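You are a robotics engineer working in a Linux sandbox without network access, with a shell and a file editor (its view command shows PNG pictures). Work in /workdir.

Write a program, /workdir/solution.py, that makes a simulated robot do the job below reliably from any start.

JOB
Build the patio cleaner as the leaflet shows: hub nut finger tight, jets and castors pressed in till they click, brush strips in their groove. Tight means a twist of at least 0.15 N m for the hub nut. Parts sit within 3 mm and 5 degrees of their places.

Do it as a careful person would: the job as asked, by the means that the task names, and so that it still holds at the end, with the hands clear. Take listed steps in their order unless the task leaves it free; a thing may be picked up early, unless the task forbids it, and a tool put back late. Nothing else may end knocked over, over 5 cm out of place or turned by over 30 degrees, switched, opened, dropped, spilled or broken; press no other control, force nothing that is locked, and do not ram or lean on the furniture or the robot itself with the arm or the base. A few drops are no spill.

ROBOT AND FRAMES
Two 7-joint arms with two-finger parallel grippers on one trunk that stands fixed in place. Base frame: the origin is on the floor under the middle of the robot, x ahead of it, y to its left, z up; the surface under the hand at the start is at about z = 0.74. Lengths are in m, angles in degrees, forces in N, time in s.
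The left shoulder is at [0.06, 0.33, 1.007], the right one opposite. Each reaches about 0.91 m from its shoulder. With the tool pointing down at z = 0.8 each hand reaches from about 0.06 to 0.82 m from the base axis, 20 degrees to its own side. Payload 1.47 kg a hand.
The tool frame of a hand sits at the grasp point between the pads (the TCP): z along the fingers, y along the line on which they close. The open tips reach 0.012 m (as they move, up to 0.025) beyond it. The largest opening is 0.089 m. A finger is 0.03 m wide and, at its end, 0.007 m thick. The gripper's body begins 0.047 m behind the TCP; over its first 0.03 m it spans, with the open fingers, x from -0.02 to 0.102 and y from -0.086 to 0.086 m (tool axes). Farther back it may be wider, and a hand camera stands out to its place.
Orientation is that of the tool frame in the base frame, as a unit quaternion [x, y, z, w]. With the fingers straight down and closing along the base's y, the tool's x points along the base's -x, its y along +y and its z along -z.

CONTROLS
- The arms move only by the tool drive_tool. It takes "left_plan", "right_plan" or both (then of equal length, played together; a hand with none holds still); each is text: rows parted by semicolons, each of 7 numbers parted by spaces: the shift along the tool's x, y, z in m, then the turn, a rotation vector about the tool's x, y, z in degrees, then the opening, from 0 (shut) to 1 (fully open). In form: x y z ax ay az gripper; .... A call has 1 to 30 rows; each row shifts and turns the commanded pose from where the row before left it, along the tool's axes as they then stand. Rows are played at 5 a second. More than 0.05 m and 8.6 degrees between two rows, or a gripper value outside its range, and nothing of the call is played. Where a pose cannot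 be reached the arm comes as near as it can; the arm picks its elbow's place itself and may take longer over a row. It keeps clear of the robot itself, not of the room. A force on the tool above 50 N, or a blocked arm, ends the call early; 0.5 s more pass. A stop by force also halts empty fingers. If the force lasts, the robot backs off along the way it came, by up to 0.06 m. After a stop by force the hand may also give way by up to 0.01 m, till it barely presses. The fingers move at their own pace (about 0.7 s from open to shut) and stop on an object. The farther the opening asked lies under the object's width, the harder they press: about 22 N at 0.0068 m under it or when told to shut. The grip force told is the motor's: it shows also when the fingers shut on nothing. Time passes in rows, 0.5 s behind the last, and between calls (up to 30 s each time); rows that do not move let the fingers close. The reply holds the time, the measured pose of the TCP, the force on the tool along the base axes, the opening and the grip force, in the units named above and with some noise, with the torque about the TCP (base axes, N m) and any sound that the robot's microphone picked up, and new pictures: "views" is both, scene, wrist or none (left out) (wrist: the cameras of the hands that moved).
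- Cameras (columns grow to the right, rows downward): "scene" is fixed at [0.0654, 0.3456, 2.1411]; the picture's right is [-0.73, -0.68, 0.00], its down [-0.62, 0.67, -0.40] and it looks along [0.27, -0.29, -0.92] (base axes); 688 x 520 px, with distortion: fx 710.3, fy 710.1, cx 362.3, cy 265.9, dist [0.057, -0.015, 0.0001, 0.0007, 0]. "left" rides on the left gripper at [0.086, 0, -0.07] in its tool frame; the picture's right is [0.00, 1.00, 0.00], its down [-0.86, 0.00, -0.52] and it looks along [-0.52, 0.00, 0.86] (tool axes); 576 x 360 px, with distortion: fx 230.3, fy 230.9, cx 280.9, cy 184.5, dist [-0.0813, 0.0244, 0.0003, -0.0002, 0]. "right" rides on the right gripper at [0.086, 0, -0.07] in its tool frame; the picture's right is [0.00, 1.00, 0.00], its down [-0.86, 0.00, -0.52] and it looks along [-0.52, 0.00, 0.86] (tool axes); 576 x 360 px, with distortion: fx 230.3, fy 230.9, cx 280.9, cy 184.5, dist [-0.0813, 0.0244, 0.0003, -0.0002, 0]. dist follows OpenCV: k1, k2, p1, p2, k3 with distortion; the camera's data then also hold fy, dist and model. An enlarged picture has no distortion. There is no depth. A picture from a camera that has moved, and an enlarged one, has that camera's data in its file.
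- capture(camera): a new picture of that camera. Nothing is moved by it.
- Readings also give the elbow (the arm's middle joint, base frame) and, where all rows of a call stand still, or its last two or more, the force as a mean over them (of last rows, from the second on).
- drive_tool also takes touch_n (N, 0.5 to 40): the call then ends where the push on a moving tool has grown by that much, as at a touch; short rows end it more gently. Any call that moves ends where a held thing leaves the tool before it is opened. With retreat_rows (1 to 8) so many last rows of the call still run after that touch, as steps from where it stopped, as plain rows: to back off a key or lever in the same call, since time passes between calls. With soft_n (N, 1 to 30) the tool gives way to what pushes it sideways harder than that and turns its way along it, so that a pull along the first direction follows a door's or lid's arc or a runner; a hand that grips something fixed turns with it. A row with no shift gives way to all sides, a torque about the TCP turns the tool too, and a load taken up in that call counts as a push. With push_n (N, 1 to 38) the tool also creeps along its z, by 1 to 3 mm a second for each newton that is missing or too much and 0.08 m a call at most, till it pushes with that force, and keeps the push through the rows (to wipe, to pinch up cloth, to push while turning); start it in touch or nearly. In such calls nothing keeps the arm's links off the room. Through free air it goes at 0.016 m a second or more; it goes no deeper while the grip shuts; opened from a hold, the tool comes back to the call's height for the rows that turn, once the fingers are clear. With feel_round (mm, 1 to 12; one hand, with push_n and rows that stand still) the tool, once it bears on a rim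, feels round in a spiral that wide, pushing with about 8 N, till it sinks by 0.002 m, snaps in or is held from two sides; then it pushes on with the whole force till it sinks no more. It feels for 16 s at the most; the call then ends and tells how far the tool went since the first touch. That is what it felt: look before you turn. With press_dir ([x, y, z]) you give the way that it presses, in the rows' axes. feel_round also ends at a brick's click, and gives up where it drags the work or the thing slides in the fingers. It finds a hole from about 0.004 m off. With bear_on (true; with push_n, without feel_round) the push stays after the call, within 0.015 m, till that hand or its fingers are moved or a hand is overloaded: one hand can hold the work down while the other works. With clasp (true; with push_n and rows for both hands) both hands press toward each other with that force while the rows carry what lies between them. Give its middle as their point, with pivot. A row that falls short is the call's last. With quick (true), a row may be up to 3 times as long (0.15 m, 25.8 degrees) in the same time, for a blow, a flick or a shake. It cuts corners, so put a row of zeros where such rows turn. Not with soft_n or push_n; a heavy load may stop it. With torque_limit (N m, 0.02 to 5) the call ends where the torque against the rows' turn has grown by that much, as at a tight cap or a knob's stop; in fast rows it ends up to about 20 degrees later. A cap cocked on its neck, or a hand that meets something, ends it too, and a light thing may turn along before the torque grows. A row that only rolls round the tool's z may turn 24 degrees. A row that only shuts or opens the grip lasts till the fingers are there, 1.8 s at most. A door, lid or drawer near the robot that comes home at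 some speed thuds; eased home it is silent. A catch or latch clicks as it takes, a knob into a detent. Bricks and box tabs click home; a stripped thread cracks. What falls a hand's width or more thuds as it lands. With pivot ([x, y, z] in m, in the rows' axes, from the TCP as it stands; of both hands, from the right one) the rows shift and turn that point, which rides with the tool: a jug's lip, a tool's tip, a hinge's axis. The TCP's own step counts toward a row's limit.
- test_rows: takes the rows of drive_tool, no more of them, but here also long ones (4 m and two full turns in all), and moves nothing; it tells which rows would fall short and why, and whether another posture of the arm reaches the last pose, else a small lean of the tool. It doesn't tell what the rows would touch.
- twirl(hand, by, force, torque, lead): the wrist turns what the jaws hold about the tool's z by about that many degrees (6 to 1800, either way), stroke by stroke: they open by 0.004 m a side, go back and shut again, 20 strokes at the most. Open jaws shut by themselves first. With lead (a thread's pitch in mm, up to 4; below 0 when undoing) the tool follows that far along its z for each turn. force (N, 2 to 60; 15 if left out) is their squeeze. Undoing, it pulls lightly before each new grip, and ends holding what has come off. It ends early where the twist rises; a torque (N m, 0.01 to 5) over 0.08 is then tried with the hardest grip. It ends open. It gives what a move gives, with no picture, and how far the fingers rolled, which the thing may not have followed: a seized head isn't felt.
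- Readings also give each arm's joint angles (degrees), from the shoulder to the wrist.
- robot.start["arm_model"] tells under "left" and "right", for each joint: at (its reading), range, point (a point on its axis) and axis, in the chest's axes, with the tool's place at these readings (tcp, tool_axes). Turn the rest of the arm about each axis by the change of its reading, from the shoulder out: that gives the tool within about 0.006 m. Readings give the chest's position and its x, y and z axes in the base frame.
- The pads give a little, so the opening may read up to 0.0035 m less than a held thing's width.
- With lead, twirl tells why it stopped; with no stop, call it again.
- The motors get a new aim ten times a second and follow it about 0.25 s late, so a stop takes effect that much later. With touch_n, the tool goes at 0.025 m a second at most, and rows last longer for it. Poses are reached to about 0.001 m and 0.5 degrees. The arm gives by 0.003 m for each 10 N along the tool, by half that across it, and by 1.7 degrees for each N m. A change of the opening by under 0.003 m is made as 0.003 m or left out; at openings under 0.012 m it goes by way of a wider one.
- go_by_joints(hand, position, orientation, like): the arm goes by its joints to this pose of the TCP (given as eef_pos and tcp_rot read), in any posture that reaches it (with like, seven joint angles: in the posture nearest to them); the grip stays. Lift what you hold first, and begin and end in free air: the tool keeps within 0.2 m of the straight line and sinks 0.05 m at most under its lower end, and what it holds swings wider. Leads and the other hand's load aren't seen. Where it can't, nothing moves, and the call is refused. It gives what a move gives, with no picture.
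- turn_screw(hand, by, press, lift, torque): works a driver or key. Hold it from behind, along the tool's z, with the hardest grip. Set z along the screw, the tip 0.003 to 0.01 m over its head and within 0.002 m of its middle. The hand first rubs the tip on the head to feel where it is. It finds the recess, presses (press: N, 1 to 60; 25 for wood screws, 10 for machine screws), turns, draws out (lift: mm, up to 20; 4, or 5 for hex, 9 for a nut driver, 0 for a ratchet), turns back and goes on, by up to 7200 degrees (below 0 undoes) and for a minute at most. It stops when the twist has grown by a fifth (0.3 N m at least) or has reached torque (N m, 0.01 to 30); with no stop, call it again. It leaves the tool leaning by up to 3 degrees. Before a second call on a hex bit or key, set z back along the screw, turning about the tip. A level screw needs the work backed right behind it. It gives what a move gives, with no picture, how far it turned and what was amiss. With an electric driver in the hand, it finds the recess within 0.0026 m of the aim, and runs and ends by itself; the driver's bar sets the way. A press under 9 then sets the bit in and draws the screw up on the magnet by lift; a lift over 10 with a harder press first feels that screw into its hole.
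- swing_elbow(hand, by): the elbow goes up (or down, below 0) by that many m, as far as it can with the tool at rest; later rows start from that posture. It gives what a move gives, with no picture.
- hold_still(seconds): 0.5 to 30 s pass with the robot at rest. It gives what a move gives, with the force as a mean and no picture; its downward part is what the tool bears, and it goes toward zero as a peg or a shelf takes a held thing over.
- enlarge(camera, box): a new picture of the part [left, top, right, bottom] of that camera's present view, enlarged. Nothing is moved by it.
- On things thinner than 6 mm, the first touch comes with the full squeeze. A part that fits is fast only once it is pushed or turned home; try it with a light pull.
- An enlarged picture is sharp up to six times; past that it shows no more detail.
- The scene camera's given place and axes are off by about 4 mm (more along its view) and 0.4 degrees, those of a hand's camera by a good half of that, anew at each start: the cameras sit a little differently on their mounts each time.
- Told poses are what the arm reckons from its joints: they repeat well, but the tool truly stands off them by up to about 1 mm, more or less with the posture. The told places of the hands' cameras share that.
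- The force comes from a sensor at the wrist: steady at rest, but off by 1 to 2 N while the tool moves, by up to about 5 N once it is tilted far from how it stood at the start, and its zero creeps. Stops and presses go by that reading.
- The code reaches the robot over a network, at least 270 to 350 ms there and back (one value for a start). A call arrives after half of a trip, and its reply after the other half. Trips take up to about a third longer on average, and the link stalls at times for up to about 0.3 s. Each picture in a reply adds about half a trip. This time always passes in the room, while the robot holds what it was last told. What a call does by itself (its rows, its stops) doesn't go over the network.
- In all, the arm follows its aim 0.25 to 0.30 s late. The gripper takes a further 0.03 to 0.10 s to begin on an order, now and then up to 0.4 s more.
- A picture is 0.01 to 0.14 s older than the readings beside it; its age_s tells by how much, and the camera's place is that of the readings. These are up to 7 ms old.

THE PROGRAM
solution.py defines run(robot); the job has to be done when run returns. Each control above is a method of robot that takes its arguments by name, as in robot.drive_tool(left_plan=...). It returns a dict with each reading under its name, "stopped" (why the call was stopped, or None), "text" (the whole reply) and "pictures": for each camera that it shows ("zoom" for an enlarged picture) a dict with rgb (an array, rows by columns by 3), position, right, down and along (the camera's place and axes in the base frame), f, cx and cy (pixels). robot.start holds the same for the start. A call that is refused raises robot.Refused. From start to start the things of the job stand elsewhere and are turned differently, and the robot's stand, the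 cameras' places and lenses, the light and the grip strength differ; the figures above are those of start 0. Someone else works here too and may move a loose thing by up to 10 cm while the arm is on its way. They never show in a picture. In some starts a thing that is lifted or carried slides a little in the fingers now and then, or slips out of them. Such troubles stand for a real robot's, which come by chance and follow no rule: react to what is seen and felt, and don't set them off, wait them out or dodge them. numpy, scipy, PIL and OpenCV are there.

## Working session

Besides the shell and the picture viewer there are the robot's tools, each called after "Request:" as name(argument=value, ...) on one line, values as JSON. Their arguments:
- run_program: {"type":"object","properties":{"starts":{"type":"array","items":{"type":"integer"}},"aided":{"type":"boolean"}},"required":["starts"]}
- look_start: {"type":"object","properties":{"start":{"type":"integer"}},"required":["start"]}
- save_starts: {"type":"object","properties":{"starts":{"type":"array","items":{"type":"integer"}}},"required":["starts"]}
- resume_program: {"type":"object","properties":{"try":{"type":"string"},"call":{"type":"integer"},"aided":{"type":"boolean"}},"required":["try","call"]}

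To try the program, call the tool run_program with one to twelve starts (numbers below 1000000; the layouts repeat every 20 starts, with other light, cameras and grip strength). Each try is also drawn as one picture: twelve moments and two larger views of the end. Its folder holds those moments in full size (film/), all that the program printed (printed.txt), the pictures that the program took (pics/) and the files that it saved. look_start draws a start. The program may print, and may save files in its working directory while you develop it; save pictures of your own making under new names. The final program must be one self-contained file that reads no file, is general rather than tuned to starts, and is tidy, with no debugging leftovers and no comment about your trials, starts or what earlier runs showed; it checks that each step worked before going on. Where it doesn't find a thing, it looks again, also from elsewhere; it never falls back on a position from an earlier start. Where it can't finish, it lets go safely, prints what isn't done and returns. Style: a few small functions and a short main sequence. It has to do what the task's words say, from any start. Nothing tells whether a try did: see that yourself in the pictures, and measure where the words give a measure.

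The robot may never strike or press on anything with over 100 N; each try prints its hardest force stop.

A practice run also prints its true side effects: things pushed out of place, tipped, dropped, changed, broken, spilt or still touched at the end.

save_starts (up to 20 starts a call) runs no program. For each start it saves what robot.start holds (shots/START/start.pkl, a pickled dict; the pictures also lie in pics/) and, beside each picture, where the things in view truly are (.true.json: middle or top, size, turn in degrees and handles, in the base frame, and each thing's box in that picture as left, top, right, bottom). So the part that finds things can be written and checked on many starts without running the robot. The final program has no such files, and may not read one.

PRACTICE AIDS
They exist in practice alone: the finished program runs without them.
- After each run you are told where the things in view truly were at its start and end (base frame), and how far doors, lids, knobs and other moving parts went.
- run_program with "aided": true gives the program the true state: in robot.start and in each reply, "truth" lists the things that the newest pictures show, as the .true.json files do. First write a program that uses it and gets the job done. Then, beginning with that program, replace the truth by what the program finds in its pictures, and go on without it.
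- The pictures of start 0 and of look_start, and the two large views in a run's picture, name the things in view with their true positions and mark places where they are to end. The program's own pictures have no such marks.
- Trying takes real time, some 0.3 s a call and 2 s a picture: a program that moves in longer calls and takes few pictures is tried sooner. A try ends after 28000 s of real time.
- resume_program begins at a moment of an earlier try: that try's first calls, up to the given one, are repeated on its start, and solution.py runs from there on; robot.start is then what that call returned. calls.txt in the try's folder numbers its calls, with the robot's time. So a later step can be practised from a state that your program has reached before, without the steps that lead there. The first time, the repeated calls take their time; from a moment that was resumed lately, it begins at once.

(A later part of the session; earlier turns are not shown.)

```bash
cd /workdir; cat src/g_job.py
```

```text
def choose_way(hands, world, part, reluctance):
    """The easiest way to take a part to a seat, or else to a place from which it can be taken there."""
    room, seats = Room(world), release_poses(world, part.kind)
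    ways = [way for hand in hands for way in transfers(hand, room, part, seats)]
    if all(way.cost > 12 for way in ways):
        targets, extra = lay_downs(hands, world, part)
        ways += [way for hand in hands for way in transfers(hand, room, part, targets, extra + reluctance)]
    for way in sorted(ways, key=lambda way: way.cost + way.hand.is_parked()):
        take_turn(way.hand, world)
        if way.hand.can_reach(raised(way.start, 90), way.start, raised(way.start, 90), raised(way.end, 60), way.end):
            return way


def hardship(hand, world, poses):
    """How hard poses are for a hand that has to open a little in them."""
    return hand.effort(poses) + np.minimum(Room(world).tightness(poses, release_skin(hand.width)), 50)


def fingertips_on(hand, world, point, slants):
    """The easiest pose of the tool with its fingertips on a point."""
    outward = shift(*point) @ turn('z', azimuth(point - hand.shoulder))
    poses = np.array([outward @ turn('y', -slant) @ downward(roll) @ shift(0, 0, -fingertips(hand.width))
                      for slant in slants for roll in range(-90, 91, 30)])
    return poses[hardship(hand, world, poses).argmin()]


# ---------------------------------------------------------------- looking around

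def park(hand, world):
    if not hand.is_parked():
        travel(hand, world, hand.rest)
        hand.unwind(hand.rest)


def find_workplace(hand):
    """Finds the deck and the leaflet, from one place after another; None if they don't show."""
    for x, y in ((520, 0), (480, 80), (560, -80)):
        target = np.array([x, y, BOARD])
        hand.unwind(view_pose(target, np.array([-40, 60, 450]), -20))
        deck, clear = find_deck(hand.picture(around(target, 170, 240)))
        if clear > 0.3:
            target = deck[:3, 3] + (240, 0, 70)
            hand.move(view_pose(target, np.array([-270, 60 + y, 340]), -10))
            leaflet, contrast = find_leaflet(hand.picture(around(target, 110, 290, 60)), deck)
            if contrast > 0.25:
                return World(deck, leaflet)


def take_turn(hand, world):
    """Parks the other hand; on a hand's first turn, its camera is calibrated on the deck."""
    park(hand.other, world)
    if hand.grey is None:
        bearing, deck = azimuth(world.deck[:3, 3] - hand.shoulder), around(world.deck[:3, 3] + 40 * UP, 100, 100)
        pictures = [one_view(hand, world, deck, apply(turn('z', bearing + roll), (out, 0, 250)), [bearing + roll])
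                    for roll, out in ((-100, 80), (0, -30), (100, 80))]
        hand.mount, hand.grey, world.deck = calibrate(pictures, world.deck)
        if hand.other.grey is None:
            world.lay_out(world.deck)


def take_turn_at(hands, world, place):
    """Gives the turn to the hand that is nearer to a place, with its fingers out of its camera's way."""
    hand = min(hands, key=lambda hand: length(place - hand.shoulder) + 60 * hand.is_parked())
    take_turn(hand, world)
    hand.grip(FULL_OPENING)
    return hand


def scan(hands, world, places, sideways=0):
    """Looks for the missing kinds of parts on a patch of the table round each place."""
    for place in places:
        offset = (world.deck[:3, 3] - place) * (0.25, 0.1, 0) + (0, sideways, 330)
        picture = one_view(take_turn_at(hands, world, place), world, around(place, 110, 185), offset, [0])
        world.add(find_parts([picture], world, [kind for kind in STANCES if world.lacks(kind)]))


def survey(hands, world, sideways):
    """Looks over the whole table; what is seen now counts for more than what was seen before."""
    world.phantoms = []
    world.doubt(world.loose)
    patches = [(x, y, 0) for y, way in ((300, 1), (0, -1), (-300, 1)) for x in (-120, 50, 220)[::way]]
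    scan(hands, world, apply(world.board, patches), sideways)


def search_round(hands, world, place):
    world.doubt([part for part in world.loose if length(part.place - place) < 150])
    scan(hands, world, [np.array([place[0] + step, place[1], BOARD]) for step in (60, -60)])


def room_of(points, margin):
    return np.vstack([points[::7] + corner for corner in around(0, margin, margin)])


def inspect(hand, world, part):
    """The part as two close views show it; None if it isn't there."""
    pictures, = two_views(hand, world, room_of(part.cloud, 12))
    found = [refine(pictures, world, part.kind, part.pose), *find_parts(pictures, world, [part.kind])]
    return max((other for other in found if other.quality > 0.38 and length(other.middle - part.middle) < 25),
               key=lambda other: other.quality, default=None)


def deck_room(world):
    return apply(world.deck, np.vstack([DECK.cloud[::40], around(58 * UP, 6, 6)]))


def follow_deck(world, pictures, span):
    """Brings the poses of the deck and of the bar on it up to date; tells whether the deck was about where expected."""
    shape, yaws = world.deck_shape(), 3 * np.arange(-span, span + 1)
    guess, _ = fit(pictures, shape, world.deck, (3, 3, 1, 0.1, 0.1, 1), span=4 + span)
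    pose, clear = spin_fit(pictures, shape, guess, yaws)
    if clear < 0.3:
        return False
    world.deck = shift(*pose[:2, 3], np.clip(pose[2, 3], BOARD - 1.5, BOARD + 1.5)) @ turn('z', azimuth(pose[:3, 0]))
    for bar in [part for part in world.built if part.kind == 'bar']:
        pose, _ = spin_fit(pictures, bar.shape, world.deck @ bar.pose, yaws)
        spin = turn('z', azimuth(pose[:3, 0]) - azimuth((world.deck @ bar.pose)[:3, 0]))
        for part in world.built:
            if part.kind in ('bar', 'jet'):
                part.pose = spin @ part.pose
    return True


def refind_deck(hand, world):
    for height in (260, 330, 420):
        picture = one_view(hand, world, around(world.deck[:3, 3], height / 2, height / 2), np.array([-30, 0, height]))
        if follow_deck(world, [picture], 8):
            break
        pose, clear = find_deck(picture, azimuth(world.deck[:3, 0]))
        if clear > 0.3:
            world.deck = pose


def look_at_seat(hand, world, part):
    """A part that was put on a seat, as it shows there now."""
    before = inverse(world.deck) @ part.pose
    hand.grip(FULL_OPENING)
    for _ in range(3):
        seat = world.seat_of(Part(part.kind, world.deck @ before))
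        clouds = np.vstack([apply(pose, part.shape.cloud) for pose in (seat, world.deck @ before)])
        close, wide = two_views(hand, world, room_of(clouds, 14), deck_room(world))
        if not follow_deck(world, wide, 8):
            refind_deck(hand, world)
        elif length((world.seat_of(Part(part.kind, world.deck @ before)) - seat)[:3, 3]) < 12:
            break
    seat = world.seat_of(Part(part.kind, world.deck @ before))
    guesses = [seat @ turn('z', yaw) for yaw in (range(-30, 31, 3) if part.kind == 'bar' else (0,))]
    guesses += [raised(seat, 4), world.deck @ before]
    return Part(part.kind, *best_of(fit(close, part.shape, guess, (2, 3), span=2) for guess in guesses))


def measure_held(hand):
    """Brings the pose of the held part up to date, as it may have slid in the fingers."""
    part, pivot = hand.held, (fingertips(hand.width) - 6) * UP
    pictures = [hand.picture(apply(hand.aim, room_of(part.cloud, 6))).from_tool()]
    if part.kind == 'strip':
        doubt, motions = (1, 0.3, 1, 0.5, 0.5, 1.5), [turn('z', yaw) for yaw in np.arange(-4.5, 5, 1.5)]
        part.pose, _ = best_of(judge(pictures, part.shape, about(pivot, motion) @ part.pose, doubt) for motion in motions)
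    else:
        doubt, span, pitches = (2, 0.3, 2, 1.5, 4, 2), 3 * (part.kind != 'bar'), np.arange(-15, 16, 5)
        fits = [fit(pictures, part.shape, about(pivot, turn('y', pitch)) @ part.pose, doubt, span) for pitch in pitches]
        pose, _ = best_of((pose, clear - abs(pitch) / 1000) for (pose, clear), pitch in zip(fits, pitches))
        part.pose, _ = fit(pictures, part.shape, pose, doubt, reaches=(0.8, 0.5, 0.4))


# ---------------------------------------------------------------- handling

def let_go(hand, back=0):
    """Opens the fingers a little and draws them out; gives the part as it was held."""
    part, hand.held = Part(hand.held.kind, hand.aim @ hand.held.pose), None
    hand.grip(hand.width + 8)
    clear = hand.aim @ shift(0, 0, -back)
    hand.move(clear, raised(clear, 15), stride=6)
    hand.move(raised(hand.aim, 40))
    return part


def pick(hand, world, part, way):
    """Takes a part, if it still lies where it was seen."""
    hand.grip(way.width + 14)
    if not travel(hand, world, raised(way.start, 45)):
        return
    pose, clear = fit([hand.picture(room_of(part.cloud, 6))], part.shape, part.pose, (1, 1, 0.4, 0.5, 0.5, 2), span=2)
    if clear < 0.35:
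        return
    goal = pose @ inverse(part.pose) @ way.start
    hand.grip(way.opening)
    hand.move(raised(goal, 28))
    if hand.move(goal, stride=4, touch_n=4) or hand.aim[2, 3] < goal[2, 3] + 2:
        hand.grip(0)
    if hand.holds(way.width):
        hand.held = Part(part.kind, inverse(hand.aim) @ pose)
        hand.move(raised(hand.aim, 12), stride=6)
    else:
        hand.setbacks.append(goal)
        hand.grip(way.opening)
        hand.move(raised(hand.aim, 50), stride=10)


def shove(hand, world, part):
    """Pushes a part that can't be gripped where it is; gives it as it should then lie."""
    paths, costs = shoves(hand, world, part)
    start, _, end = paths[costs.argmin()]
    hand.grip(0)
    if costs.min() == np.inf or not travel(hand, world, raised(start, 35)):
        return Part(part.kind, part.pose, 0.1)
    if hand.move(start, stride=4, touch_n=3):
        hand.move(end, stride=4, touch_n=6)
    pushed = (hand.aim - start)[:3, 3] * (0.9, 0.9, 0)
    hand.move(raised(hand.aim, 40))
    hand.setbacks.append(start)
    return Part(part.kind, shift(*pushed) @ part.pose)


def lay_down(hand, world):
    """Lays the held part where it is handy for a new grip; gives it as it should then lie, or None if it is lost."""
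    targets, extra = lay_downs((hand, hand.other), world, Part(hand.held.kind, hand.aim @ hand.held.pose))
    ends = targets @ inverse(hand.held.pose)
    end = ends[np.argmin(extra + hardship(hand, world, ends))]
    travel(hand, world, raised(end, 30))
    if hand.held:
        hand.move(raised(end, -12 * (hand.held.kind == 'strip')), stride=2, touch_n=3)
    if hand.held:
        part = let_go(hand, 25)
        return Part(part.kind, world.rested(part))


def line_up(hand, world):
    """Brings the held part over a free seat; gives the tool's pose for letting it go, or None."""
    kind, measured = hand.held.kind, False
    rise = ENTRY[kind][0] - ENTRY[kind][1] + 15
    for _ in range(6):
        ends = release_poses(world, kind) @ inverse(hand.held.pose)
        changes = np.array([length(difference(hand.aim, raised(end, rise))) for end in ends])
        costs = hardship(hand, world, ends) + measured * np.minimum(changes, 30) / 5
        best = costs.argmin()
        if costs[best] >= 50:
            return None
        if measured and changes[best] < 10:
            return ends[best]
        measured = travel(hand, world, raised(ends[best], rise))
        if not hand.holds(GRIPPED[kind][1]):
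            return None
        measure_held(hand)
        if apply(hand.aim, MOUNT[:3, 3])[2] > BOARD + 110 and not follow_deck(world, [hand.picture(deck_room(world))], 0):
            refind_deck(hand, world)
            measured = False
        if not hand.held:
            return None


def lower_in(hand, end, may_feel):
    """Lowers the held part onto its seat, pushing and then feeling round if it catches; tells whether it went in."""
    kind = hand.held.kind
    depth = ENTRY[kind][0] - ENTRY[kind][1]
    hand.drive(hand.route([raised(end, depth + 4)]) + [raised(end, depth + 4)])
    hand.move(raised(end, -2 * (kind in ('nut', 'strip'))), stride=2, touch_n=4 if kind == 'nut' else 6)
    if hand.held and hand.aim[2, 3] > end[2, 3] + 2:
        hand.push(8, min(1 + (hand.aim - end)[2, 3] / 6, 6))
    if hand.held and hand.aim[2, 3] > end[2, 3] + 2 and may_feel:
        hand.push(8, 1, feel_round=3)
    return hand.aim[2, 3] < end[2, 3] + max(2, depth - 8)


def put_in(hand, world):
    """Puts the held part on a seat; gives it as it was let go there, or None."""
    for attempt in range(3):
        end = line_up(hand, world) if hand.held else None
        if end is None:
            return None
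        if lower_in(hand, end, attempt > 0 or hand.held.kind != 'strip') and hand.held:
            return let_go(hand)
        hand.move(raised(hand.aim, 15), stride=5)


def screw_down(hand, world, nut):
    """Runs the nut down the spindle; tells whether it came tight."""
    width = GRIPPED['nut'][1]
    hand.grip(width + 10)
    pose = fingertips_on(hand, world, nut.place + 4.5 * UP, (0,))
    if not travel(hand, world, raised(pose, 25)):
        return False
    hand.move(pose, stride=4, touch_n=4)
    hand.grip(0)
    for _ in range(5 * hand.holds(width)):
        if not hand.call('twirl', by=720, force=15, torque=0.25, lead=1.5):
            break
    tight = 'torque asked for' in str(hand.reply['stopped'])
    hand.grip(width + 14)
    hand.move(raised(hand.aim, 50))
    return tight


def press_home(hand, world, part):
    """Presses with the shut fingertips on top of a part, harder and harder; tells whether it clicked."""
    hand.grip(0)
    hand.clicked = False
    top = np.r_[part.place[:2], world.seat_of(part)[2, 3] + part.shape.cloud[:, 2].max()]
    pose = fingertips_on(hand, world, top, (0, 10, 20))
    if not travel(hand, world, raised(pose, 15)):
        return False
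    hand.move(pose, stride=3, touch_n=3)
    for force in (14, 19, 24, 30, 36):
        if not hand.clicked and hand.aim[2, 3] > pose[2, 3] - 9:
            hand.push(force, 1.4)
    hand.move(raised(hand.aim, 30))
    return hand.clicked


def is_seated(world, part, height=2.2, tilt=4.5):
    """Whether a part is on a free seat, no more than this much too high and tilted."""
    offset = part.place - world.seat_of(part)[:3, 3]
    return (part.quality > 0.35 and length(offset[:2]) < 4 and -3 < offset[2] < height
            and angle_between(part.pose[:3, 2], UP) < (2 if part.kind == 'strip' else tilt))


def secure(hand, world, part):
    """Makes a part fast on its seat and checks it; gives it back if it is still loose."""
    fast = part.kind == 'nut' and screw_down(hand, world, part) or part.kind in LYING and press_home(hand, world, part)
    seen = look_at_seat(hand, world, part)
    if fast or part.kind != 'nut' and is_seated(world, seen):
        world.built.append(Part(part.kind, inverse(world.deck) @ (seen.pose if part.kind == 'bar' else world.seat_of(seen))))
    return seen if seen.quality > 0.35 else None


# ---------------------------------------------------------------- the job

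def fetch(hand, world, part, way):
    """Picks a part up and takes it to a seat or to a handier place; gives it as it then lies, if that is known."""
    pick(hand, world, part, way)
    if not hand.held:
        world.doubt([part])
        return part
    if way.to_seat and (seated := put_in(hand, world)):
        return secure(hand, world, seated)
    world.snags.append(part.middle)
    return hand.held and lay_down(hand, world)


def handle(hands, world, sighted, attempt):
    """Takes the next step toward building in a part."""
    hand, lacking = take_turn_at(hands, world, sighted.place), world.lacks(sighted.kind)
    part = inspect(hand, world, sighted)
    world.loose.remove(sighted)
    if part is None:
        world.phantoms.append(sighted)
        return search_round(hands, world, sighted.place)
    if is_seated(world, part, *((12, 10) if part.kind in ('nut', *LYING) and attempt % 3 else ())):
        part = secure(hand, world, part)
    elif way := choose_way(hands, world, part, 4 + 2 * attempt):
        hand, part = way.hand, fetch(way.hand, world, part, way)
    else:
        part = shove(hand, world, part)
    if world.lacks(sighted.kind) == lacking:
        world.add([part] if part else [])
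        if not part or part.quality < 0.4:
            search_round(hands, world, part.place if part else hand.aim[:3, 3])


def install(hands, world, kind):
    """Builds in one more part of a kind; tells whether that worked."""
    lacking = world.lacks(kind)
    for attempt in range(14):
        known = [part for part in world.loose if part.kind == kind]
        if known:
            handle(hands, world, known[0], attempt)
        else:
            survey(hands, world, (0, 70, -70)[attempt % 3])
        if world.lacks(kind) < lacking:
            return True
    return False


def run(robot):
    left, right = hands = Hand(robot, 'left'), Hand(robot, 'right')
    left.other, right.other = right, left
    right.unwind(right.rest)
    world = find_workplace(left)
    if world is None:
        return print('Not done: anything, as the deck and the leaflet were not found.')
    if not all(install(hands, world, kind) for kind in COUNTS for _ in range(COUNTS[kind])):
        print('Not done:', ', '.join(f'{world.lacks(kind)} x {kind}' for kind in COUNTS if world.lacks(kind)))
    for hand in hands:
        park(hand, world)
```

```bash
cd /workdir; cat src/f_plan.py
```

```text
# ---------------------------------------------------------------- room for the hand

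def hull(low, high, pitch):
    return np.vstack([block(low, high, pitch), -block(np.negative(high), np.negative(low), pitch)])


def gripper_skin(opening, width):
    """Points on the gripper, and on the room that its fingers sweep as they shut to a width."""
    tip, inner, outer = fingertips(width), width / 2, opening / 2
    half = np.vstack([hull((-15, inner, tip - 15), (15, outer + 7, tip), 4),
                      hull((-15, inner, tip - 42), (15, outer + 13, tip - 15), 9),
                      hull((-26, 4, -80), (26, outer + 45, tip - 42), 12), hull((-58, 6, -150), (44, 51, -72), 18),
                      hull((38, 5, -112), (118, 24, -52), 12), hull((-72, 14, -330), (72, 72, -145), 36)])
    half = np.unique(half.round(2), axis=0)
    return np.vstack([half, half * (1, -1, 1)])


def release_skin(width):
    """The room that the gripper needs to let go of a part, less a little where the pads lie on it."""
    return gripper_skin(width + 8, width + 4)


def loaded_skin(hand):
    skin = gripper_skin(hand.width, hand.width)
    return np.vstack([skin, hand.held.cloud[::5]]) if hand.held else skin


class Room:
    """The heights of everything on the table, grown sideways by several margins."""
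    COSTS = {1: np.inf, 2: 5, 4: 1.5, 8: 0.5}

    def __init__(self, world):
        points, heights = world.obstacles(), world.floor.copy()
        np.maximum.at(heights.ravel(), self.cells(points), points[:, 2].astype(np.float32))
        heights = cv2.morphologyEx(heights, cv2.MORPH_CLOSE, np.ones((5, 5)))
        discs = [cv2.getStructuringElement(cv2.MORPH_ELLIPSE, (2 * margin + 1,) * 2) for margin in self.COSTS]
        self.heights = [cv2.dilate(heights, disc).ravel() for disc in discs]

    @staticmethod
    def cells(points):
        x, y = np.rint(points[..., 0]).clip(0, 1099), np.rint(points[..., 1] + 800).clip(0, 1599)
        return (1600 * x + y).astype(int)

    def tightness(self, poses, skin, lift=1.3):
        """A cost for each pose that grows as the skin nears things sideways; infinite where it meets them."""
        points = np.einsum('nij,mj->nmi', poses[:, :3, :3], skin, optimize=True) + poses[:, None, :3, 3]
        cells, lowest = self.cells(points), points[..., 2] - lift
        return np.sum([np.where((heights[cells] > lowest).any(1), cost, 0)
                       for heights, cost in zip(self.heights, self.COSTS.values())], 0)

    def burden(self, hand, poses, skin, lift=1.3):
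        """The effort and the tightness of poses together."""
        costs = hand.effort(poses).ravel()
        for chunk in np.array_split(np.flatnonzero(costs < np.inf), 1 + len(costs) // 300):
            costs[chunk] += self.tightness(poses.reshape(-1, 4, 4)[chunk], skin, lift)
        return costs.reshape(poses.shape[:-2])

    def hides(self, target, offsets):
        """Whether something stands in the line of sight from these offsets to the target."""
        rays = target + unit(offsets)[:, None] * np.arange(30, 150, 4)[:, None]
        return (self.heights[-1][self.cells(rays)] > rays[..., 2]).any(1)


def way_to(hand, room, goal):
    """A route up, across and down to a pose, no higher than it has to be."""
    skin = loaded_skin(hand)
    for height in range(860, 1100, 20):
        corners = [raised(pose, max(height - pose[2, 3], 0)) for pose in (hand.aim, goal)]
        across = hand.route(corners, 20)[len(hand.route(corners[:1], 20)) - 1:]
        if not room.tightness(np.array(across), skin, 12).any():
            break
    return hand.route([*corners, goal]) + [goal] * 2


def travel(hand, world, goal):
    """Goes to a pose, once more from a fresh posture if the arm gets tangled; tells whether it got there."""
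    room, held = Room(world), hand.held
    for _ in range(2):
        if hand.drive(way_to(hand, room, goal)) and np.abs(hand.angles - hand.posture(goal)[0])[4:].max() < 90:
            if hand.reply[hand.side + '_elbow'][2] < 1.15:
                hand.send('swing_elbow', hand=hand.side, by=0.3)
            hand.catch_up()
            return True
        if hand.held is not held:
            return False
        hand.move(raised(hand.aim, max(0, 930 - hand.aim[2, 3])))
        outward = (hand.aim[:3, 3] - hand.shoulder) * (1, 1, 0)
        hand.unwind(shift(*hand.shoulder + 400 * unit(outward)) @ downward(azimuth(outward)))
    hand.setbacks.append(goal)
    return False


def view_pose(target, offset, yaw):
    """The tool's pose that has its camera at an offset from the target, and the target clear of the fingers."""
    sight = apply(downward(yaw) @ turn('y', -18), UP)
    return shift(*target + offset) @ rotation(swing(sight, -offset)) @ downward(yaw) @ shift(*-MOUNT[:3, 3])


def go_to_view(hand, world, target, offset, yaws, dislike=lambda offsets: 0):
    """Takes the camera to an offset from the target, or as near to that as the arm and the room allow."""
    detours = np.mgrid[-240:241:60, -240:241:60, :1].reshape(3, -1).T
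    offsets = offset + np.repeat(detours[length(detours) < 260], len(yaws), 0)
    poses = np.array([view_pose(target, eye, yaw) for eye, yaw in zip(offsets, itertools.cycle(yaws))])
    costs = (length(offsets - offset) / 15 + np.abs(wrap(heading(poses) - heading(hand.aim))) / 90
             + Room(world).burden(hand, poses, loaded_skin(hand), 25) + dislike(offsets))
    if costs.min() < np.inf:
        travel(hand, world, poses[costs.argmin()])


def middle_of(points):
    return (points.min(0) + points.max(0)) / 2


def one_view(hand, world, points, offset, yaws=range(-135, 136, 45)):
    go_to_view(hand, world, middle_of(points), offset, yaws)
    return hand.picture(points)


def two_views(hand, world, *subjects):
    """For each subject (some points), two close pictures from well apart, with a free sight of the first."""
    target, room, views = middle_of(subjects[0]), Room(world), []

    def dislike(offsets):
        return 15 * (room.hides(target, offsets) + sum(length(target + offsets - view[0].eye) < 110 for view in views))

    for side in np.array([75, -75]) * (1 if hand.aim[1, 3] > target[1] else -1):
        go_to_view(hand, world, target, np.array([0, side, 200]), range(-135, 136, 45), dislike)
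        views.append([hand.picture(points) for points in subjects])
    return list(zip(*views))


# ---------------------------------------------------------------- ways to hold and to place a part

# For each kind: the height and width at which it is gripped; how far over its seat it meets the deck, and is let go.
GRIPPED = {'bearing': (5, 32), 'sleeve': (5, 22.2), 'bar': (7, 29.2), 'nut': (6, 28.2),
           'jet': (7, 17.8), 'castor': (11, 25.6), 'strip': (21, 7.6)}
ENTRY = {'bearing': (48, 5), 'sleeve': (38, 2), 'bar': (28, 2), 'nut': (11, 8.8),
         'jet': (10.3, 4.5), 'castor': (14.5, 4), 'strip': (7.3, 0)}
PADS = list(itertools.product((0, -5, 5, -10, 10), (8, 5.5, 3)))
Way = collections.namedtuple('Way', 'cost hand start end width opening to_seat')


def release_poses(world, kind):
    spins = range(0, 360, {'strip': 360, 'bar': 180}.get(kind, 15))
    poses = [world.deck @ seat @ turn('z', spin) for seat in world.free_seats(kind) for spin in spins]
    return raised(np.reshape(poses, (-1, 4, 4)), ENTRY[kind][1])


def pinches(part):
    """Kinds of grip, the best first: the width, and frames in the part whose y axis the fingers close along."""
    height, width = GRIPPED[part.kind]
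    up, (bottom, top) = part.pose[2, :3], np.percentile(part.shape.cloud[:, 2], (0, 100))
    endwise = top - bottom, [shift(0, 0, (top + bottom) / 2) @ turn('x', roll) for roll in (90, -90)]
    if part.kind in LONG:
        across = [along_arc(angle) @ shift(0, 0, height) @ turn('z', yaw)
                  for angle in ((0, -10, 10, -20, 20) if part.kind == 'strip' else (0,)) for yaw in (0, 180)]
        return [(width, across), endwise]
    spins = [turn('z', azimuth(up) + yaw) for yaw in range(0, 360, 15)]
    stem = [(9.5, [shift(0, 0, bottom + 4) @ spin for spin in spins])] if part.kind in LYING else []
    return [(width, [shift(0, 0, height) @ spin for spin in spins]), endwise, *stem]


def grasp_poses(part, width, frames):
    """Tool poses that pinch the part at these frames, and a cost for each that grows with the risk of a slip."""
    steepest = 30 if part.kind in LONG or part.pose[2, 2] > 0.95 else 70
    offsets = np.array([shift(side, 0, depth - fingertips(width)) for side, depth in PADS])
    askew = np.abs([(part.pose @ pinch)[2, 1] for pinch in frames])
    poses, costs = [], []
    for pinch, slope in zip(frames, askew):
        _, across, _, middle = (part.pose @ pinch)[:3].T
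        if slope < min(askew.min() + 0.3, 0.75):
            along = unit(across * across[2] - UP)
            for slant in range(-steepest, steepest + 1, 10):
                poses.extend(frame(np.c_[np.cross(across, along), across, along], middle) @ turn('y', slant) @ offsets)
                costs.extend(abs(pinch[0, 3]) / 20 + 4 * slope + (side / 8) ** 2 + (8 - depth) / 4 for side, depth in PADS)
    return np.reshape(poses, (-1, 4, 4)), np.array(costs)


def transfers(hand, room, part, targets, extra=None):
    """A few easy ways for a hand to take a part to one of the seats, or to one of the places with an extra cost."""
    ways = []
    for rank, (width, frames) in enumerate(pinches(part)[:1 if extra is None else 3]):
        starts, risks = grasp_poses(part, width, frames)
        for play in (10, 6.5, 3.5):
            if len(ways) >= 6 or not len(starts):
                break
            costs = risks + 2 * rank + (10 - play) / 2 + room.burden(hand, starts, gripper_skin(width + play, width))
            best = np.argsort(costs)[:min(120000 // len(targets), np.sum(costs < np.inf))]
            ends = (targets[None] @ (inverse(part.pose) @ starts[best])[:, None]).reshape(-1, 4, 4)
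            totals = (costs[best, None] + hand.effort(ends).reshape(-1, len(targets)) + (0 if extra is None else extra)).ravel()
            order = np.argsort(totals)[:min(8000, np.sum(totals < np.inf))]
            for first in range(0, len(order), 400):
                chunk = order[first:first + 400]
                totals[chunk] += room.tightness(ends[chunk], release_skin(width))
                ways += [Way(totals[i], hand, starts[best[i // len(targets)]], ends[i], width, width + play, extra is None)
                         for i in chunk[np.argsort(totals[chunk])][:60:10] if totals[i] < np.inf]
                if len(ways) >= 6:
                    break
    return ways


def shoves(hand, world, part):
    """Paths for the shut fingers that push a part a little way into the open, and a cost for each."""
    others, paths, costs = cKDTree(world.obstacles()), [], []
    for yaw in range(0, 360, 15):
        ahead = shift(*part.middle) @ turn('z', yaw)
        local = apply(inverse(ahead), part.cloud)
        behind, top = local[np.abs(local[:, 1]) < 17, 0].min(), local[np.abs(local[:, 1]) < 17, 2].max()
        gaps = [others.query(part.cloud[::3] + step * ahead[:3, 0])[0].min() for step in (10, 20, 35)]
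        for depth, side in itertools.product((4, 7, 10), (90, -90)):
            tip = ahead @ shift(behind - 11, 0, top - depth + fingertips(0))
            paths.append([tip @ shift(step, 0, 0) @ downward(side) for step in (0, 20, 40)])
            costs.append(-depth / 2 - np.minimum(gaps, 25).sum() / 2 + 50 * ~world.is_open(apply(ahead, [(90, 0, 0)]))[0])
    paths = np.array(paths)
    return paths, costs + Room(world).burden(hand, paths, gripper_skin(0, 0)).mean(1)


def onward_costs(hands, world, kind, poses):
    """How hard it would be to take a part to a seat from each of these poses, which differ in place and yaw."""
    part, room, seats = Part(kind, poses[0]), Room(world), release_poses(world, kind)
    width, frames = pinches(part)[0]
    starts, risks = grasp_poses(part, width, frames)
    costs, skin = np.full(len(poses), 30.0), gripper_skin(width + 10, width)
    risks += room.tightness(starts, skin)
    best = np.arange(0, len(risks), len(PADS)) + risks.reshape(-1, len(PADS)).argmin(1)
    best = best[np.argsort(risks[best])[:30]]
    grips = inverse(part.pose) @ starts[best]
    for hand in hands:
        finishes = risks[best] + room.burden(hand, seats[None] @ grips[:, None], release_skin(width)).min(1, initial=np.inf)
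        for grip, finish in zip(grips, finishes):
            if finish < 20:
                costs = np.minimum(costs, finish + room.burden(hand, poses @ grip, skin))
    return costs


def free_spots(world, part):
    """Level places on the table with room for a part, and a cost for each."""
    spots = apply(world.board, np.mgrid[-150:111:37, -450:451:45, :1].reshape(3, -1).T)
    radius = length(part.cloud - part.middle).max()
    gaps = cKDTree(world.obstacles()[:, :2]).query(spots[:, :2])[0] - radius
    level = np.ptp([world.ground(spots + corner) for corner in around(0, radius + 5, radius + 5)], axis=0) == 0
    costs = (np.maximum(50 - gaps, 0) / 10 + length(spots - (part.middle + world.deck[:3, 3]) / 2) / 150
             + 20 * ~level + 99 * (gaps < 8) + 6 * sum(length(spots - snag) < 70 for snag in world.snags))
    spots[:, 2] = world.ground(spots)
    best = np.argsort(costs)[:45]
    return spots[best], costs[best]


def lay_downs(hands, world, part):
    """Poses from which a part, once let go, comes to lie handily for a new grip, and a cost for each."""
    def tilted(angle, drop=0):
        pose = turn('x', angle) @ turn('z', 90 - azimuth(part.pose[2, :3]))
        cloud = apply(pose, part.shape.cloud)
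        return shift(*-cloud.mean(0)[:2], 0.5 + drop - cloud[:, 2].min()) @ pose

    home = LYING.get(part.kind, 0)
    off = angle_between(part.pose[:3, 2], UP) - home
    releases = [(tilted(home), 0), (tilted(home + off), abs(off) / 4)]
    releases += [(tilted(home + np.copysign(angle, off), drop), angle / 10 + drop / 2)
                 for angle in (25, 35) for drop in (0, 5, 10) if angle < abs(off)]
    spots, costs = free_spots(world, part)
    places = np.array([shift(*spot) @ turn('z', yaw) for spot in spots for yaw in range(0, 360, 30)])
    costs = np.repeat(costs, 12) + onward_costs(hands, world, part.kind, places @ tilted(home, -1.2))
    best = np.argsort(costs)[:480 // len(releases)]
    return (np.vstack([places[best] @ pose for pose, _ in releases]),
            np.concatenate([costs[best] + cost for _, cost in releases]))
```

```bash
cd /workdir; cat src/a_base.py src/b_shapes.py src/d_world.py
```

```text
"""Builds the patio cleaner: hub stack, jets, castors and brush strips.

Lengths are in mm, angles in degrees, forces in N. A pose is a 4 x 4 matrix in the base frame.
"""
import collections
import copy
import itertools

import cv2
import numpy as np
from scipy import ndimage
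from scipy.optimize import least_squares
from scipy.spatial import cKDTree
from scipy.spatial.transform import Rotation

TABLE, BOARD = 740.0, 750.0
UP = np.array([0.0, 0.0, 1.0])


# ---------------------------------------------------------------- geometry

def frame(axes=np.eye(3), origin=(0, 0, 0)):
    pose = np.eye(4)
    pose[:3, :3], pose[:3, 3] = axes, origin
    return pose


def shift(x, y, z):
    return frame(origin=(x, y, z))


def turn(axis, angle):
    return frame(Rotation.from_euler(axis, angle, degrees=True).as_matrix())


def nudge(step):
    """The pose of a shift and a rotation vector."""
    return frame(Rotation.from_rotvec(step[3:], degrees=True).as_matrix(), step[:3])


def difference(a, b):
    """The shift and rotation vector, in the base's axes, that lead from pose a to pose b."""
    return np.r_[b[:3, 3] - a[:3, 3], Rotation.from_matrix(b[:3, :3] @ a[:3, :3].T).as_rotvec(degrees=True)]


def stepped(pose, step):
    """The pose that lies this difference away."""
    return frame(nudge(step)[:3, :3] @ pose[:3, :3], pose[:3, 3] + step[:3])


def apply(pose, points):
    return (np.reshape(points, (-1, 3)) @ pose[:3, :3].T + pose[:3, 3]).reshape(np.shape(points))


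def inverse(pose):
    return frame(pose[:3, :3].T, -pose[:3, 3] @ pose[:3, :3])


def length(vectors):
    return np.sqrt(np.einsum('...i,...i', vectors, vectors))


def unit(vectors):
    return vectors / (length(vectors)[..., None] + 1e-12)


def azimuth(vector):
    return np.degrees(np.arctan2(vector[..., 1], vector[..., 0]))


def angle_between(a, b):
    return np.degrees(np.arccos(np.clip(unit(a) @ unit(b), -1, 1)))


def swing(a, b):
    """The shortest turn that takes one direction to another, as a rotation vector."""
    return unit(np.cross(a, b)) * angle_between(a, b)


def rotation(vector):
    return nudge(np.r_[0, 0, 0, vector])


def about(point, motion):
    """A motion made about this point in place of the origin."""
    return shift(*point) @ motion @ shift(*np.negative(point))


def raised(pose, height):
    return shift(0, 0, height) @ pose


def around(centre, x, y, z=0):
    """The corners of a box with these half sizes."""
    return centre + np.array(list(itertools.product((-x, x), (-y, y), (-z, z))))


def wrap(angle):
    return (angle + 180) % 360 - 180


def spread(low, high, pitch):
    """The middles of equal steps, each at most a pitch long, between two values or points."""
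    count = max(1, int(np.ceil(np.linalg.norm(np.subtract(high, low)) / pitch)))
    return np.linspace(low, high, 2 * count + 1)[1::2]


# ---------------------------------------------------------------- shapes of the parts

class Piece:
    """A turned body, given by rows of (height, bore radius, outer radius), over an arc about the y axis."""

    def __init__(self, colour, rows, place=np.eye(4), arc=360):
        self.colour, self.rows, self.place, self.arc = colour, np.array(rows, float), place, np.radians(arc)
        self.outline = self.rows[:, [2, 0]]
        self.section = np.vstack([self.outline, self.rows[::-1, [1, 0]]])
        self.sides = [(a, b) for a, b in zip(self.section, np.roll(self.section, 1, 0)) if length(a - b) and a[0] + b[0]]

    def circle(self, radius, height, pitch):
        angles = spread(-self.arc / 2 * radius, self.arc / 2 * radius, pitch) / max(radius, 1e-6)
        out = np.c_[np.sin(angles), np.cos(angles), 0 * angles]
        return radius * out + height * UP, np.cross(UP, out)

    def line(self, a, b, angle, pitch):
        ends = [[r * np.sin(angle), r * np.cos(angle), z] for r, z in (a, b)]
        points = spread(*ends, pitch)
        return points, np.tile(unit(np.subtract(*ends)), (len(points), 1))

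    def edges(self, eye, pitch):
        """Points on the creases and on the limbs as seen from the eye, and their directions."""
        eye = apply(inverse(self.place), eye)
        curves = [self.circle(r, z, pitch) for r, z in np.unique(self.section, axis=0) if r > 0]
        for a, b in zip(self.outline, self.outline[1:]):
            cosine = (a[0] + (b[0] - a[0]) / (b[1] - a[1]) * (eye[2] - a[1])) / (length(eye[:2]) + 1e-9)
            if abs(cosine) < 1 and self.arc > 6:
                curves += [self.line(a, b, np.arctan2(*eye[:2]) + s * np.arccos(cosine), pitch) for s in (1, -1)]
        if self.arc < 6 and len(self.outline) > 1:
            curves += [self.line(a, b, s * self.arc / 2, pitch) for s in (1, -1) for a, b in self.sides]
        points, directions = map(np.vstack, zip(*curves))
        return apply(self.place, points), directions @ self.place[:3, :3].T

    def skin(self, pitch):
        """Points all over the surface, and their normals."""
        points, normals = [], []
        for a, b in self.sides:
            rise, run = unit(a - b)[::-1]
            for radius, height in spread(a, b, pitch):
                circle, directions = self.circle(radius, height, pitch)
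                points.append(circle)
                normals.append(rise * np.cross(directions, UP) - run * UP)
        return apply(self.place, np.vstack(points)), np.vstack(normals) @ self.place[:3, :3].T

    def holds(self, points, margin=0.1):
        x, y, z = np.moveaxis(apply(inverse(self.place), points), -1, 0)
        heights, bores, radii = self.rows.T
        radius = np.hypot(x, y)
        return ((z > heights[0] + margin) & (z < heights[-1] - margin) & (np.abs(np.arctan2(x, y)) <= self.arc / 2)
                & (radius > np.interp(z, heights, bores) + margin) & (radius < np.interp(z, heights, radii) - margin))


class Shape:
    """A rigid thing made of pieces. The gain makes up for edges that are faint by nature."""

    def __init__(self, pitch, *pieces, gain=1):
        self.pitch, self.pieces, self.gain = pitch, pieces, gain
        self.cloud = np.vstack([piece.skin(2.5)[0] for piece in pieces])
        self.paints = [(piece.colour, *piece.skin(2 * pitch)) for piece in pieces if piece.colour]

    def seen(self, points, eye):
        rays = points[:, None] + unit(eye - points)[:, None] * np.geomspace(0.4, 36, 14)[:, None]
        return ~np.any([piece.holds(rays).any(1) for piece in self.pieces], 0)

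    def edges(self, eye):
        points, directions = map(np.vstack, zip(*[piece.edges(eye, self.pitch) for piece in self.pieces]))
        seen = self.seen(points, eye)
        return points[seen], directions[seen]


def face(bore, radius, height, place=np.eye(4), arc=360, colour=None):
    return Piece(colour, [(height, bore, radius)], place, arc)


def ring(bore, radius, height, inner, outer, place=np.eye(4)):
    """A ring with chamfers of these sizes on its inner and outer edges."""
    ends, depth = (bore + inner, radius - outer), max(inner, outer)
    return Piece(None, [(0, *ends), (depth, bore, radius), (height - depth, bore, radius), (height, *ends)], place)


LUGS = [turn('z', angle) @ shift(136, 0, 0) for angle in (45, -45, 135, -135)]
DECK = Shape(3, face(0, 90.9, 5.5), face(17.2, 19.5, 13.7), face(103.7, 106.6, 41.2), face(115.1, 119.1, 41.2),
             *[face(0, 12, 41.2, lug @ turn('z', -90), 180) for lug in LUGS], *[face(0, 5.1, 40.8, lug) for lug in LUGS])
SOCKETS = [shift(x, 0, 15.6) for x in (83.1, -83.1)]
SHAPES = {
    'bearing': Shape(1.5, ring(6.2, 16, 10.2, 1, 0.8), face(9, 13.5, 10.2, colour='blue')),
    'sleeve': Shape(1.2, ring(6.2, 11.1, 10.2, 0.8, 0.6), face(7, 10.5, 10.2, colour='white')),
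    'bar': Shape(1.5, ring(6.2, 14.6, 15.6, 0.8, 0.6),
                 Piece(None, [(-76, 0, 4.8), (76, 0, 4.8)], shift(0, 0, 7.3) @ turn('y', 90)),
                 *[ring(4.6, 8.6, 14, 0.9, 0.5, socket @ shift(0, 0, -14)) for socket in SOCKETS],
                 *[face(5.5, 8.1, 0, socket, colour='brass') for socket in SOCKETS], gain=1.3),
    'nut': Shape(1.5, ring(5.2, 14.1, 12.4, 0.3, 0.8), face(5.5, 13.3, 12.4, colour='brass')),
    'jet': Shape(1, Piece('red', [(0, 0, 9), (11.6, 0, 8.45), (13, 0, 6.9)]), face(0, 3.5, 13.2),
                 Piece('brass', [(-10.3, 0, 3.3), (-9.1, 0, 4.5), (0, 0, 4.5)])),
    'castor': Shape(1.5, Piece('black', [(0, 0, 12.6), (17.8, 0, 12.6), (21, 0, 10.5)]),
                    Piece(None, [(21, 0, 9), (26.5, 0, 3.5)]),
                    Piece(None, [(-15.1, 0, 3.6), (-13.6, 0, 5), (0, 0, 5)])),
    'strip': Shape(2.5, Piece('grey', [(12.5, 108.7, 113.3), (31, 108, 114)], shift(0, -111, 0), 78),
                   Piece('brass', [(0, 107.2, 114.8), (12.5, 107.2, 114.8)], shift(0, -111, 0), 78.8)),
}


# ---------------------------------------------------------------- the workplace

def block(low, high, pitch):
    """Points on the top and the walls of a box."""
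    axes = [np.linspace(a, b, 2 + int((b - a) / pitch)) for a, b in zip(low, high)]
    points = np.array(list(itertools.product(*axes)))
    return points[np.any(points == high, 1) | np.any(points[:, :2] == low[:2], 1)]


LYING, LONG = {'jet': 93, 'castor': 90}, ('bar', 'strip')


def stances(kind):
    """The ways a part can rest on a level surface, each with a well-coloured spot of it over the origin."""
    if kind == 'strip':
        spot, turns = (0, 0, 15), [(yaw, roll) for yaw in range(0, 360, 10) for roll in (0, 90, -90)]
    elif kind == 'bar':
        spot, turns = (83, 0, 15), [(yaw, 0) for yaw in range(0, 360, 3)]
    elif kind in ('jet', 'castor'):
        spot, turns = (0, 0, 8), [(0, 0), (0, 180)] + [(yaw, roll) for yaw in range(0, 360, 24) for roll in (LYING[kind], 125)]
    else:
        spot, turns = (0, 0, 5), [(0, 0)] + [(yaw, 35) for yaw in range(0, 360, 45)]
    poses = [turn('z', yaw) @ turn('x', roll) @ shift(*np.negative(spot)) for yaw, roll in turns]
    return [shift(0, 0, -apply(pose, SHAPES[kind].cloud)[:, 2].min()) @ pose for pose in poses]


STANCES = {kind: stances(kind) for kind in ('jet', 'strip', 'castor', 'bar', 'bearing', 'nut', 'sleeve')}
COUNTS = {'bearing': 1, 'sleeve': 1, 'bar': 1, 'nut': 1, 'jet': 2, 'castor': 4, 'strip': 4}
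GUESSES = {'bearing': 4, 'sleeve': 2, 'bar': 2, 'nut': 2, 'jet': 5, 'castor': 16, 'strip': 4}
SEATS = {'bearing': [shift(0, 0, 10)], 'sleeve': [shift(0, 0, 20.2)], 'bar': [shift(0, 0, 30.4) @ turn('z', 90)],
         'nut': [shift(0, 0, 47.2)], 'castor': [lug @ shift(0, 0, 42) for lug in LUGS],
         'strip': [turn('z', angle) @ shift(0, 111, 34) for angle in range(0, 360, 90)]}
BASKET = block((74, -620, 0), (400, -404, 85), 4.5)
FIXTURES = np.vstack([block((60, -339, 8), (96, -147, 17), 3), block((-16, -277, 8), (19, -188, 12), 3),
                      BASKET[length(np.maximum(BASKET[:, :2] * (-1, 1) + (94, 424), 0)) < 21]])
LEAFLET = apply(turn('y', -63), block((0, -210, -1), (297, 210, 0), 4.5))
DECK_BODY = np.vstack([Piece(None, [(6, 91, 95), (30, 103, 119), (41.5, 103, 119)]).skin(3)[0],
                       Piece(None, [(6, 0, 20), (14, 0, 20), (14.1, 0, 6), (58, 0, 5)]).skin(3)[0],
                       *[apply(lug, block((-17, -12, 26), (11, 12, 41.5), 3)) for lug in LUGS]])


class Part:
    def __init__(self, kind, pose, quality=1.0):
        self.kind, self.shape, self.pose, self.quality = kind, SHAPES[kind], pose, quality

    @property
    def place(self):
        return self.pose[:3, 3]

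    @property
    def cloud(self):
        return apply(self.pose, self.shape.cloud)

    @property
    def middle(self):
        return self.cloud.mean(0)

    def gap(self, other):
        return cKDTree(other.cloud).query(self.cloud[::3])[0].min()

    def overlaps(self, other):
        return np.mean(cKDTree(other.cloud).query(self.cloud[::3], distance_upper_bound=5)[0] < 4) > 0.3


class World:
    """What is known about the table: the board, the deck, the leaflet, the loose and the built-in parts.

    Built-in parts have their poses in the deck's frame. Phantoms are sightings that a closer look didn't bear
    out, snags are places from which a part could not be taken straight to its seat.
    """

    def __init__(self, deck, leaflet):
        self.leaflet, self.loose, self.built, self.phantoms, self.snags = leaflet, [], [], [], []
        self.lay_out(deck)

    def lay_out(self, deck):
        """Places the board and its racks round the deck as it was found; the hands stay between the table's ends."""
        self.board = self.deck = deck
        cells = np.moveaxis(np.mgrid[:1100, -800:800, :1], 0, -1)[:, :, 0]
        self.floor = np.where(np.abs(cells[..., 1] - deck[1, 3]) < 760, self.ground(cells), 2000).astype(np.float32)

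    def ground(self, points):
        x, y, _ = np.moveaxis(apply(inverse(self.board), points), -1, 0)
        in_deck = length(np.asarray(points)[..., :2] - self.deck[:2, 3]) < 95
        return np.where(in_deck, BOARD + 6, np.where((np.abs(x + 20) < 155) & (np.abs(y) < 360), BOARD, TABLE))

    def rested(self, part):
        """The pose nearest to a part's own in which it lies level on the ground."""
        axis, middle = part.pose[:3, 2], part.middle
        tilt = min((0, LYING.get(part.kind, 90), 180), key=lambda tilt: abs(tilt - angle_between(axis, UP)))
        level = rotation(unit(swing(UP, axis)) * (tilt - angle_between(axis, UP)))
        pose = about(middle, level) @ part.pose
        return raised(pose, self.ground(middle) - apply(pose, part.shape.cloud)[:, 2].min())

    def is_open(self, points):
        """Whether points are over the table and not behind the leaflet or in the bin."""
        x, y, _ = apply(inverse(self.board), points).T
        behind, beside, _ = apply(inverse(self.leaflet), points).T
        return (x > -215) & (np.abs(y) < 560) & ((x < 80) | (y > -404)) & ((behind < 0) | (np.abs(beside) > 210))

    def deck_shape(self):
        """The deck with the castors that cover its lugs by now."""
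        return Shape(3, *DECK.pieces, *[Piece(None, piece.rows, part.pose) for part in self.built if part.kind == 'castor'
                                        for piece in part.shape.pieces[:2]])

    def fixed_points(self):
        return np.vstack([apply(self.board, FIXTURES), apply(self.leaflet, LEAFLET), apply(self.deck, DECK_BODY),
                          *[apply(self.deck, part.cloud) for part in self.built]])

    def obstacles(self):
        return np.vstack([self.fixed_points(), *[part.cloud for part in self.loose]])

    def lacks(self, kind):
        return COUNTS[kind] - sum(part.kind == kind for part in self.built)

    def free_seats(self, kind):
        """The poses, in the deck's frame, that still lack a part of this kind."""
        seats = SEATS.get(kind) or [bar.pose @ socket for bar in self.built if bar.kind == 'bar' for socket in SOCKETS]
        taken = [part.place for part in self.built if part.kind == kind]
        return [seat for seat in seats if all(length(place - seat[:3, 3]) > 60 for place in taken)]

    def seat_of(self, part):
        """The pose, in the base frame, of the free seat that is nearest to a part."""
        return min(self.deck @ self.free_seats(part.kind), key=lambda seat: length(seat[:3, 3] - part.place))

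    @staticmethod
    def doubt(parts):
        """Lets these parts give way to any that are seen from now on."""
        for part in parts:
            part.quality = min(part.quality, 0.38)

    def add(self, parts):
        """Notes loose parts; of those that claim the same room, or are too many, the clearest stay."""
        known, self.loose = self.loose, []
        parts = [part for part in parts if not any(other.kind == part.kind and other.overlaps(part) for other in self.phantoms)]
        for part in sorted(known + parts, key=lambda part: -part.quality):
            if (sum(other.kind == part.kind for other in self.loose) < self.lacks(part.kind)
                    and not any(part.overlaps(other) or other.overlaps(part) for other in self.loose)):
                self.loose.append(part)


def spin_fit(pictures, shape, guess, yaws):
    """Fits a level thing that may have been turned by about one of these angles."""
    pose, _ = best_of(fit(pictures, shape, guess @ turn('z', yaw), (2, 2, 1, 0.1, 0.1, 2), reaches=(2, 1)) for yaw in yaws)
    return fit(pictures, shape, pose, (2, 2, 1, 0.1, 0.1, 2))


def find_deck(picture, yaw=0):
    """The deck, which shows as a plain disc on the teal board, and how clear it is."""
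    places = np.moveaxis(np.mgrid[250:800:4, -320:320:4, BOARD + 25:BOARD + 26], 0, -1)[:, :, 0]
    radius = np.hypot(*np.mgrid[-160:161:4, -160:161:4])
    around, within = (radius > 125) & (radius < 160), radius < 105
    teal = picture.read(picture.log[..., 1] - picture.log[..., 0], places)
    x, y, _ = places.reshape(-1, 3)[cv2.filter2D(teal, -1, around / around.sum() - within / within.sum()).argmax()]
    guess, _ = fit([picture], DECK, shift(x, y, BOARD), (8, 8, 3, 0.1, 0.1, 1), span=12)
    pose, clear = spin_fit([picture], DECK, guess @ turn('z', yaw), range(-42, 45, 3))
    return shift(*pose[:2, 3], BOARD) @ turn('z', azimuth(pose[:3, 0])), clear


def find_leaflet(picture, deck):
    """The middle of the leaflet's foot, found from the two dark drawings in its lowest row."""
    disc, halo = (np.vstack([face(0, 1, 0).circle(r, 0, 7)[0] for r in radii]) for radii in ((12, 24), (42,)))
    marks = [apply(turn('y', -63), np.vstack([mark + (50, side, 0) for side in (100, -101)])) for mark in (disc, halo)]
    feet = np.mgrid[140:320:3, -140:140:4, 0:1].reshape(3, -1).T + (*deck[:2, 3], TABLE)
    results = []
    for yaw in range(-18, 19, 2):
        inner, outer = (feet[:, None] + apply(turn('z', yaw), mark) for mark in marks)
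        dark = [picture.read(picture.colours['dark'], points).mean(1) for points in (inner, outer)]
        contrast = (dark[0] - dark[1]) * picture.shows(outer).all(1)
        results.append((shift(*feet[contrast.argmax()]) @ turn('z', yaw), contrast.max()))
    return best_of(results)


def calibrate(pictures, deck):
    """The camera's true place on the hand, the deck's pose and the colour of its floor, from several views."""
    poses = [fit([picture], DECK, deck, (6, 1), span=9)[0] for picture in pictures]
    marks, floor = DECK.cloud[::len(DECK.cloud) // 12], DECK.pieces[0].skin(10)[0][None]
    doubt = np.array([3, 3, 3, 0.4, 0.4, 0.4, 50, 50, 0.3, 0.05, 0.05, 20])

    def misses(x):
        pixels = [picture.project(apply(deck @ nudge(x[6:]), marks), picture.tool @ MOUNT @ nudge(x[:6]))
                  - picture.project(apply(pose, marks)) for picture, pose in zip(pictures, poses)]
        return np.r_[np.ravel(pixels) / 2, x / doubt]

    solved = least_squares(misses, np.zeros(12))
    grey = np.median([picture.read(picture.log, apply(pose, floor))[0] for picture, pose in zip(pictures, poses)], (0, 1))
    return MOUNT @ nudge(solved.x[:6]), grey, deck @ nudge(solved.x[6:])


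def likely_places(picture, world, kind):
    """Places on the table, a few mm apart, that have the main colour of a kind, and how common it is round each."""
    pitch = round(4 * picture.density)
    nearby, common = (cv2.blur(picture.colours[SHAPES[kind].paints[0][0]], (size * pitch,) * 2)[::pitch, ::pitch] for size in (3, 13))
    places = picture.onto(pitch * np.argwhere(nearby > 0.1)[:, ::-1], BOARD + 10)
    places[:, 2] = world.ground(places)
    return places[world.is_open(places)], common[nearby > 0.1][world.is_open(places)]


def along_arc(angle):
    """The motion of a strip along its own curve."""
    return about((0, -111, 0), turn('z', angle))


def refine(pictures, world, kind, guess):
    """The part that fits best near a guess; it lies level on the ground unless the pictures speak against that."""
    shape, slides = SHAPES[kind], range(-9, 10, 3) if kind == 'strip' else (0,)
    guess, _ = best_of(judge(pictures, shape, guess @ along_arc(angle), (2, 3), reaches=(2, 1)) for angle in slides)
    free = Part(kind, *judge(pictures, shape, guess, (2, 6), span=3))
    level = Part(kind, *judge(pictures, shape, world.rested(free), (2, 2, 0.3, 0.2, 0.2, 6), span=3))
    return level if level.quality > 0.92 * free.quality else free


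def find_parts(pictures, world, kinds):
    """The loose parts of these kinds that all the pictures show."""
    found = []
    for picture in pictures:
        picture.blot(world.fixed_points(), ('brass', 'white', 'grey'))
        for part in world.built:
            picture.blot(apply(world.deck, part.cloud), picture.colours)
    for kind in kinds:
        shape, poses, (places, common) = SHAPES[kind], STANCES[kind], likely_places(pictures[0], world, kind)
        steps, stride = np.c_[places, 0 * places], 1 + len(shape.paints[0][1]) // 100
        if not len(places):
            continue
        match = np.array([np.divide(*np.sum([colour_match(p, shape, pose, steps, stride) for p in pictures], 0)) for pose in poses])
        match -= common
        for _ in range(8):
            if match.max() < 0.22:
                break
            near = length(places - places[match.max(0).argmax()]) < 14
            local = match * near
            guesses = [shift(*places[local[i].argmax()]) @ poses[i] for i in np.argsort(-local.max(1))[:GUESSES[kind]]
                       if local[i].max() > 0.7 * local.max()]
            if kind == 'strip' or len(pictures) > 1:
                guesses = [settle(pictures, shape, guess, (4, 6)) for guess in guesses]
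            pose, _ = best_of(judge(pictures, shape, guess, (3, 8), reaches=(2, 1.5, 0.8)) for guess in guesses)
            part = refine(pictures, world, kind, pose)
            if part.quality > 0.25:
                found.append(part)
            if part.quality > 0.35:
                for picture in pictures:
                    picture.blot(part.cloud, picture.colours)
                near |= length(places[:, None, :2] - part.cloud[::9, :2]).min(1) < 14
            match[:, near] = 0
    return found
```

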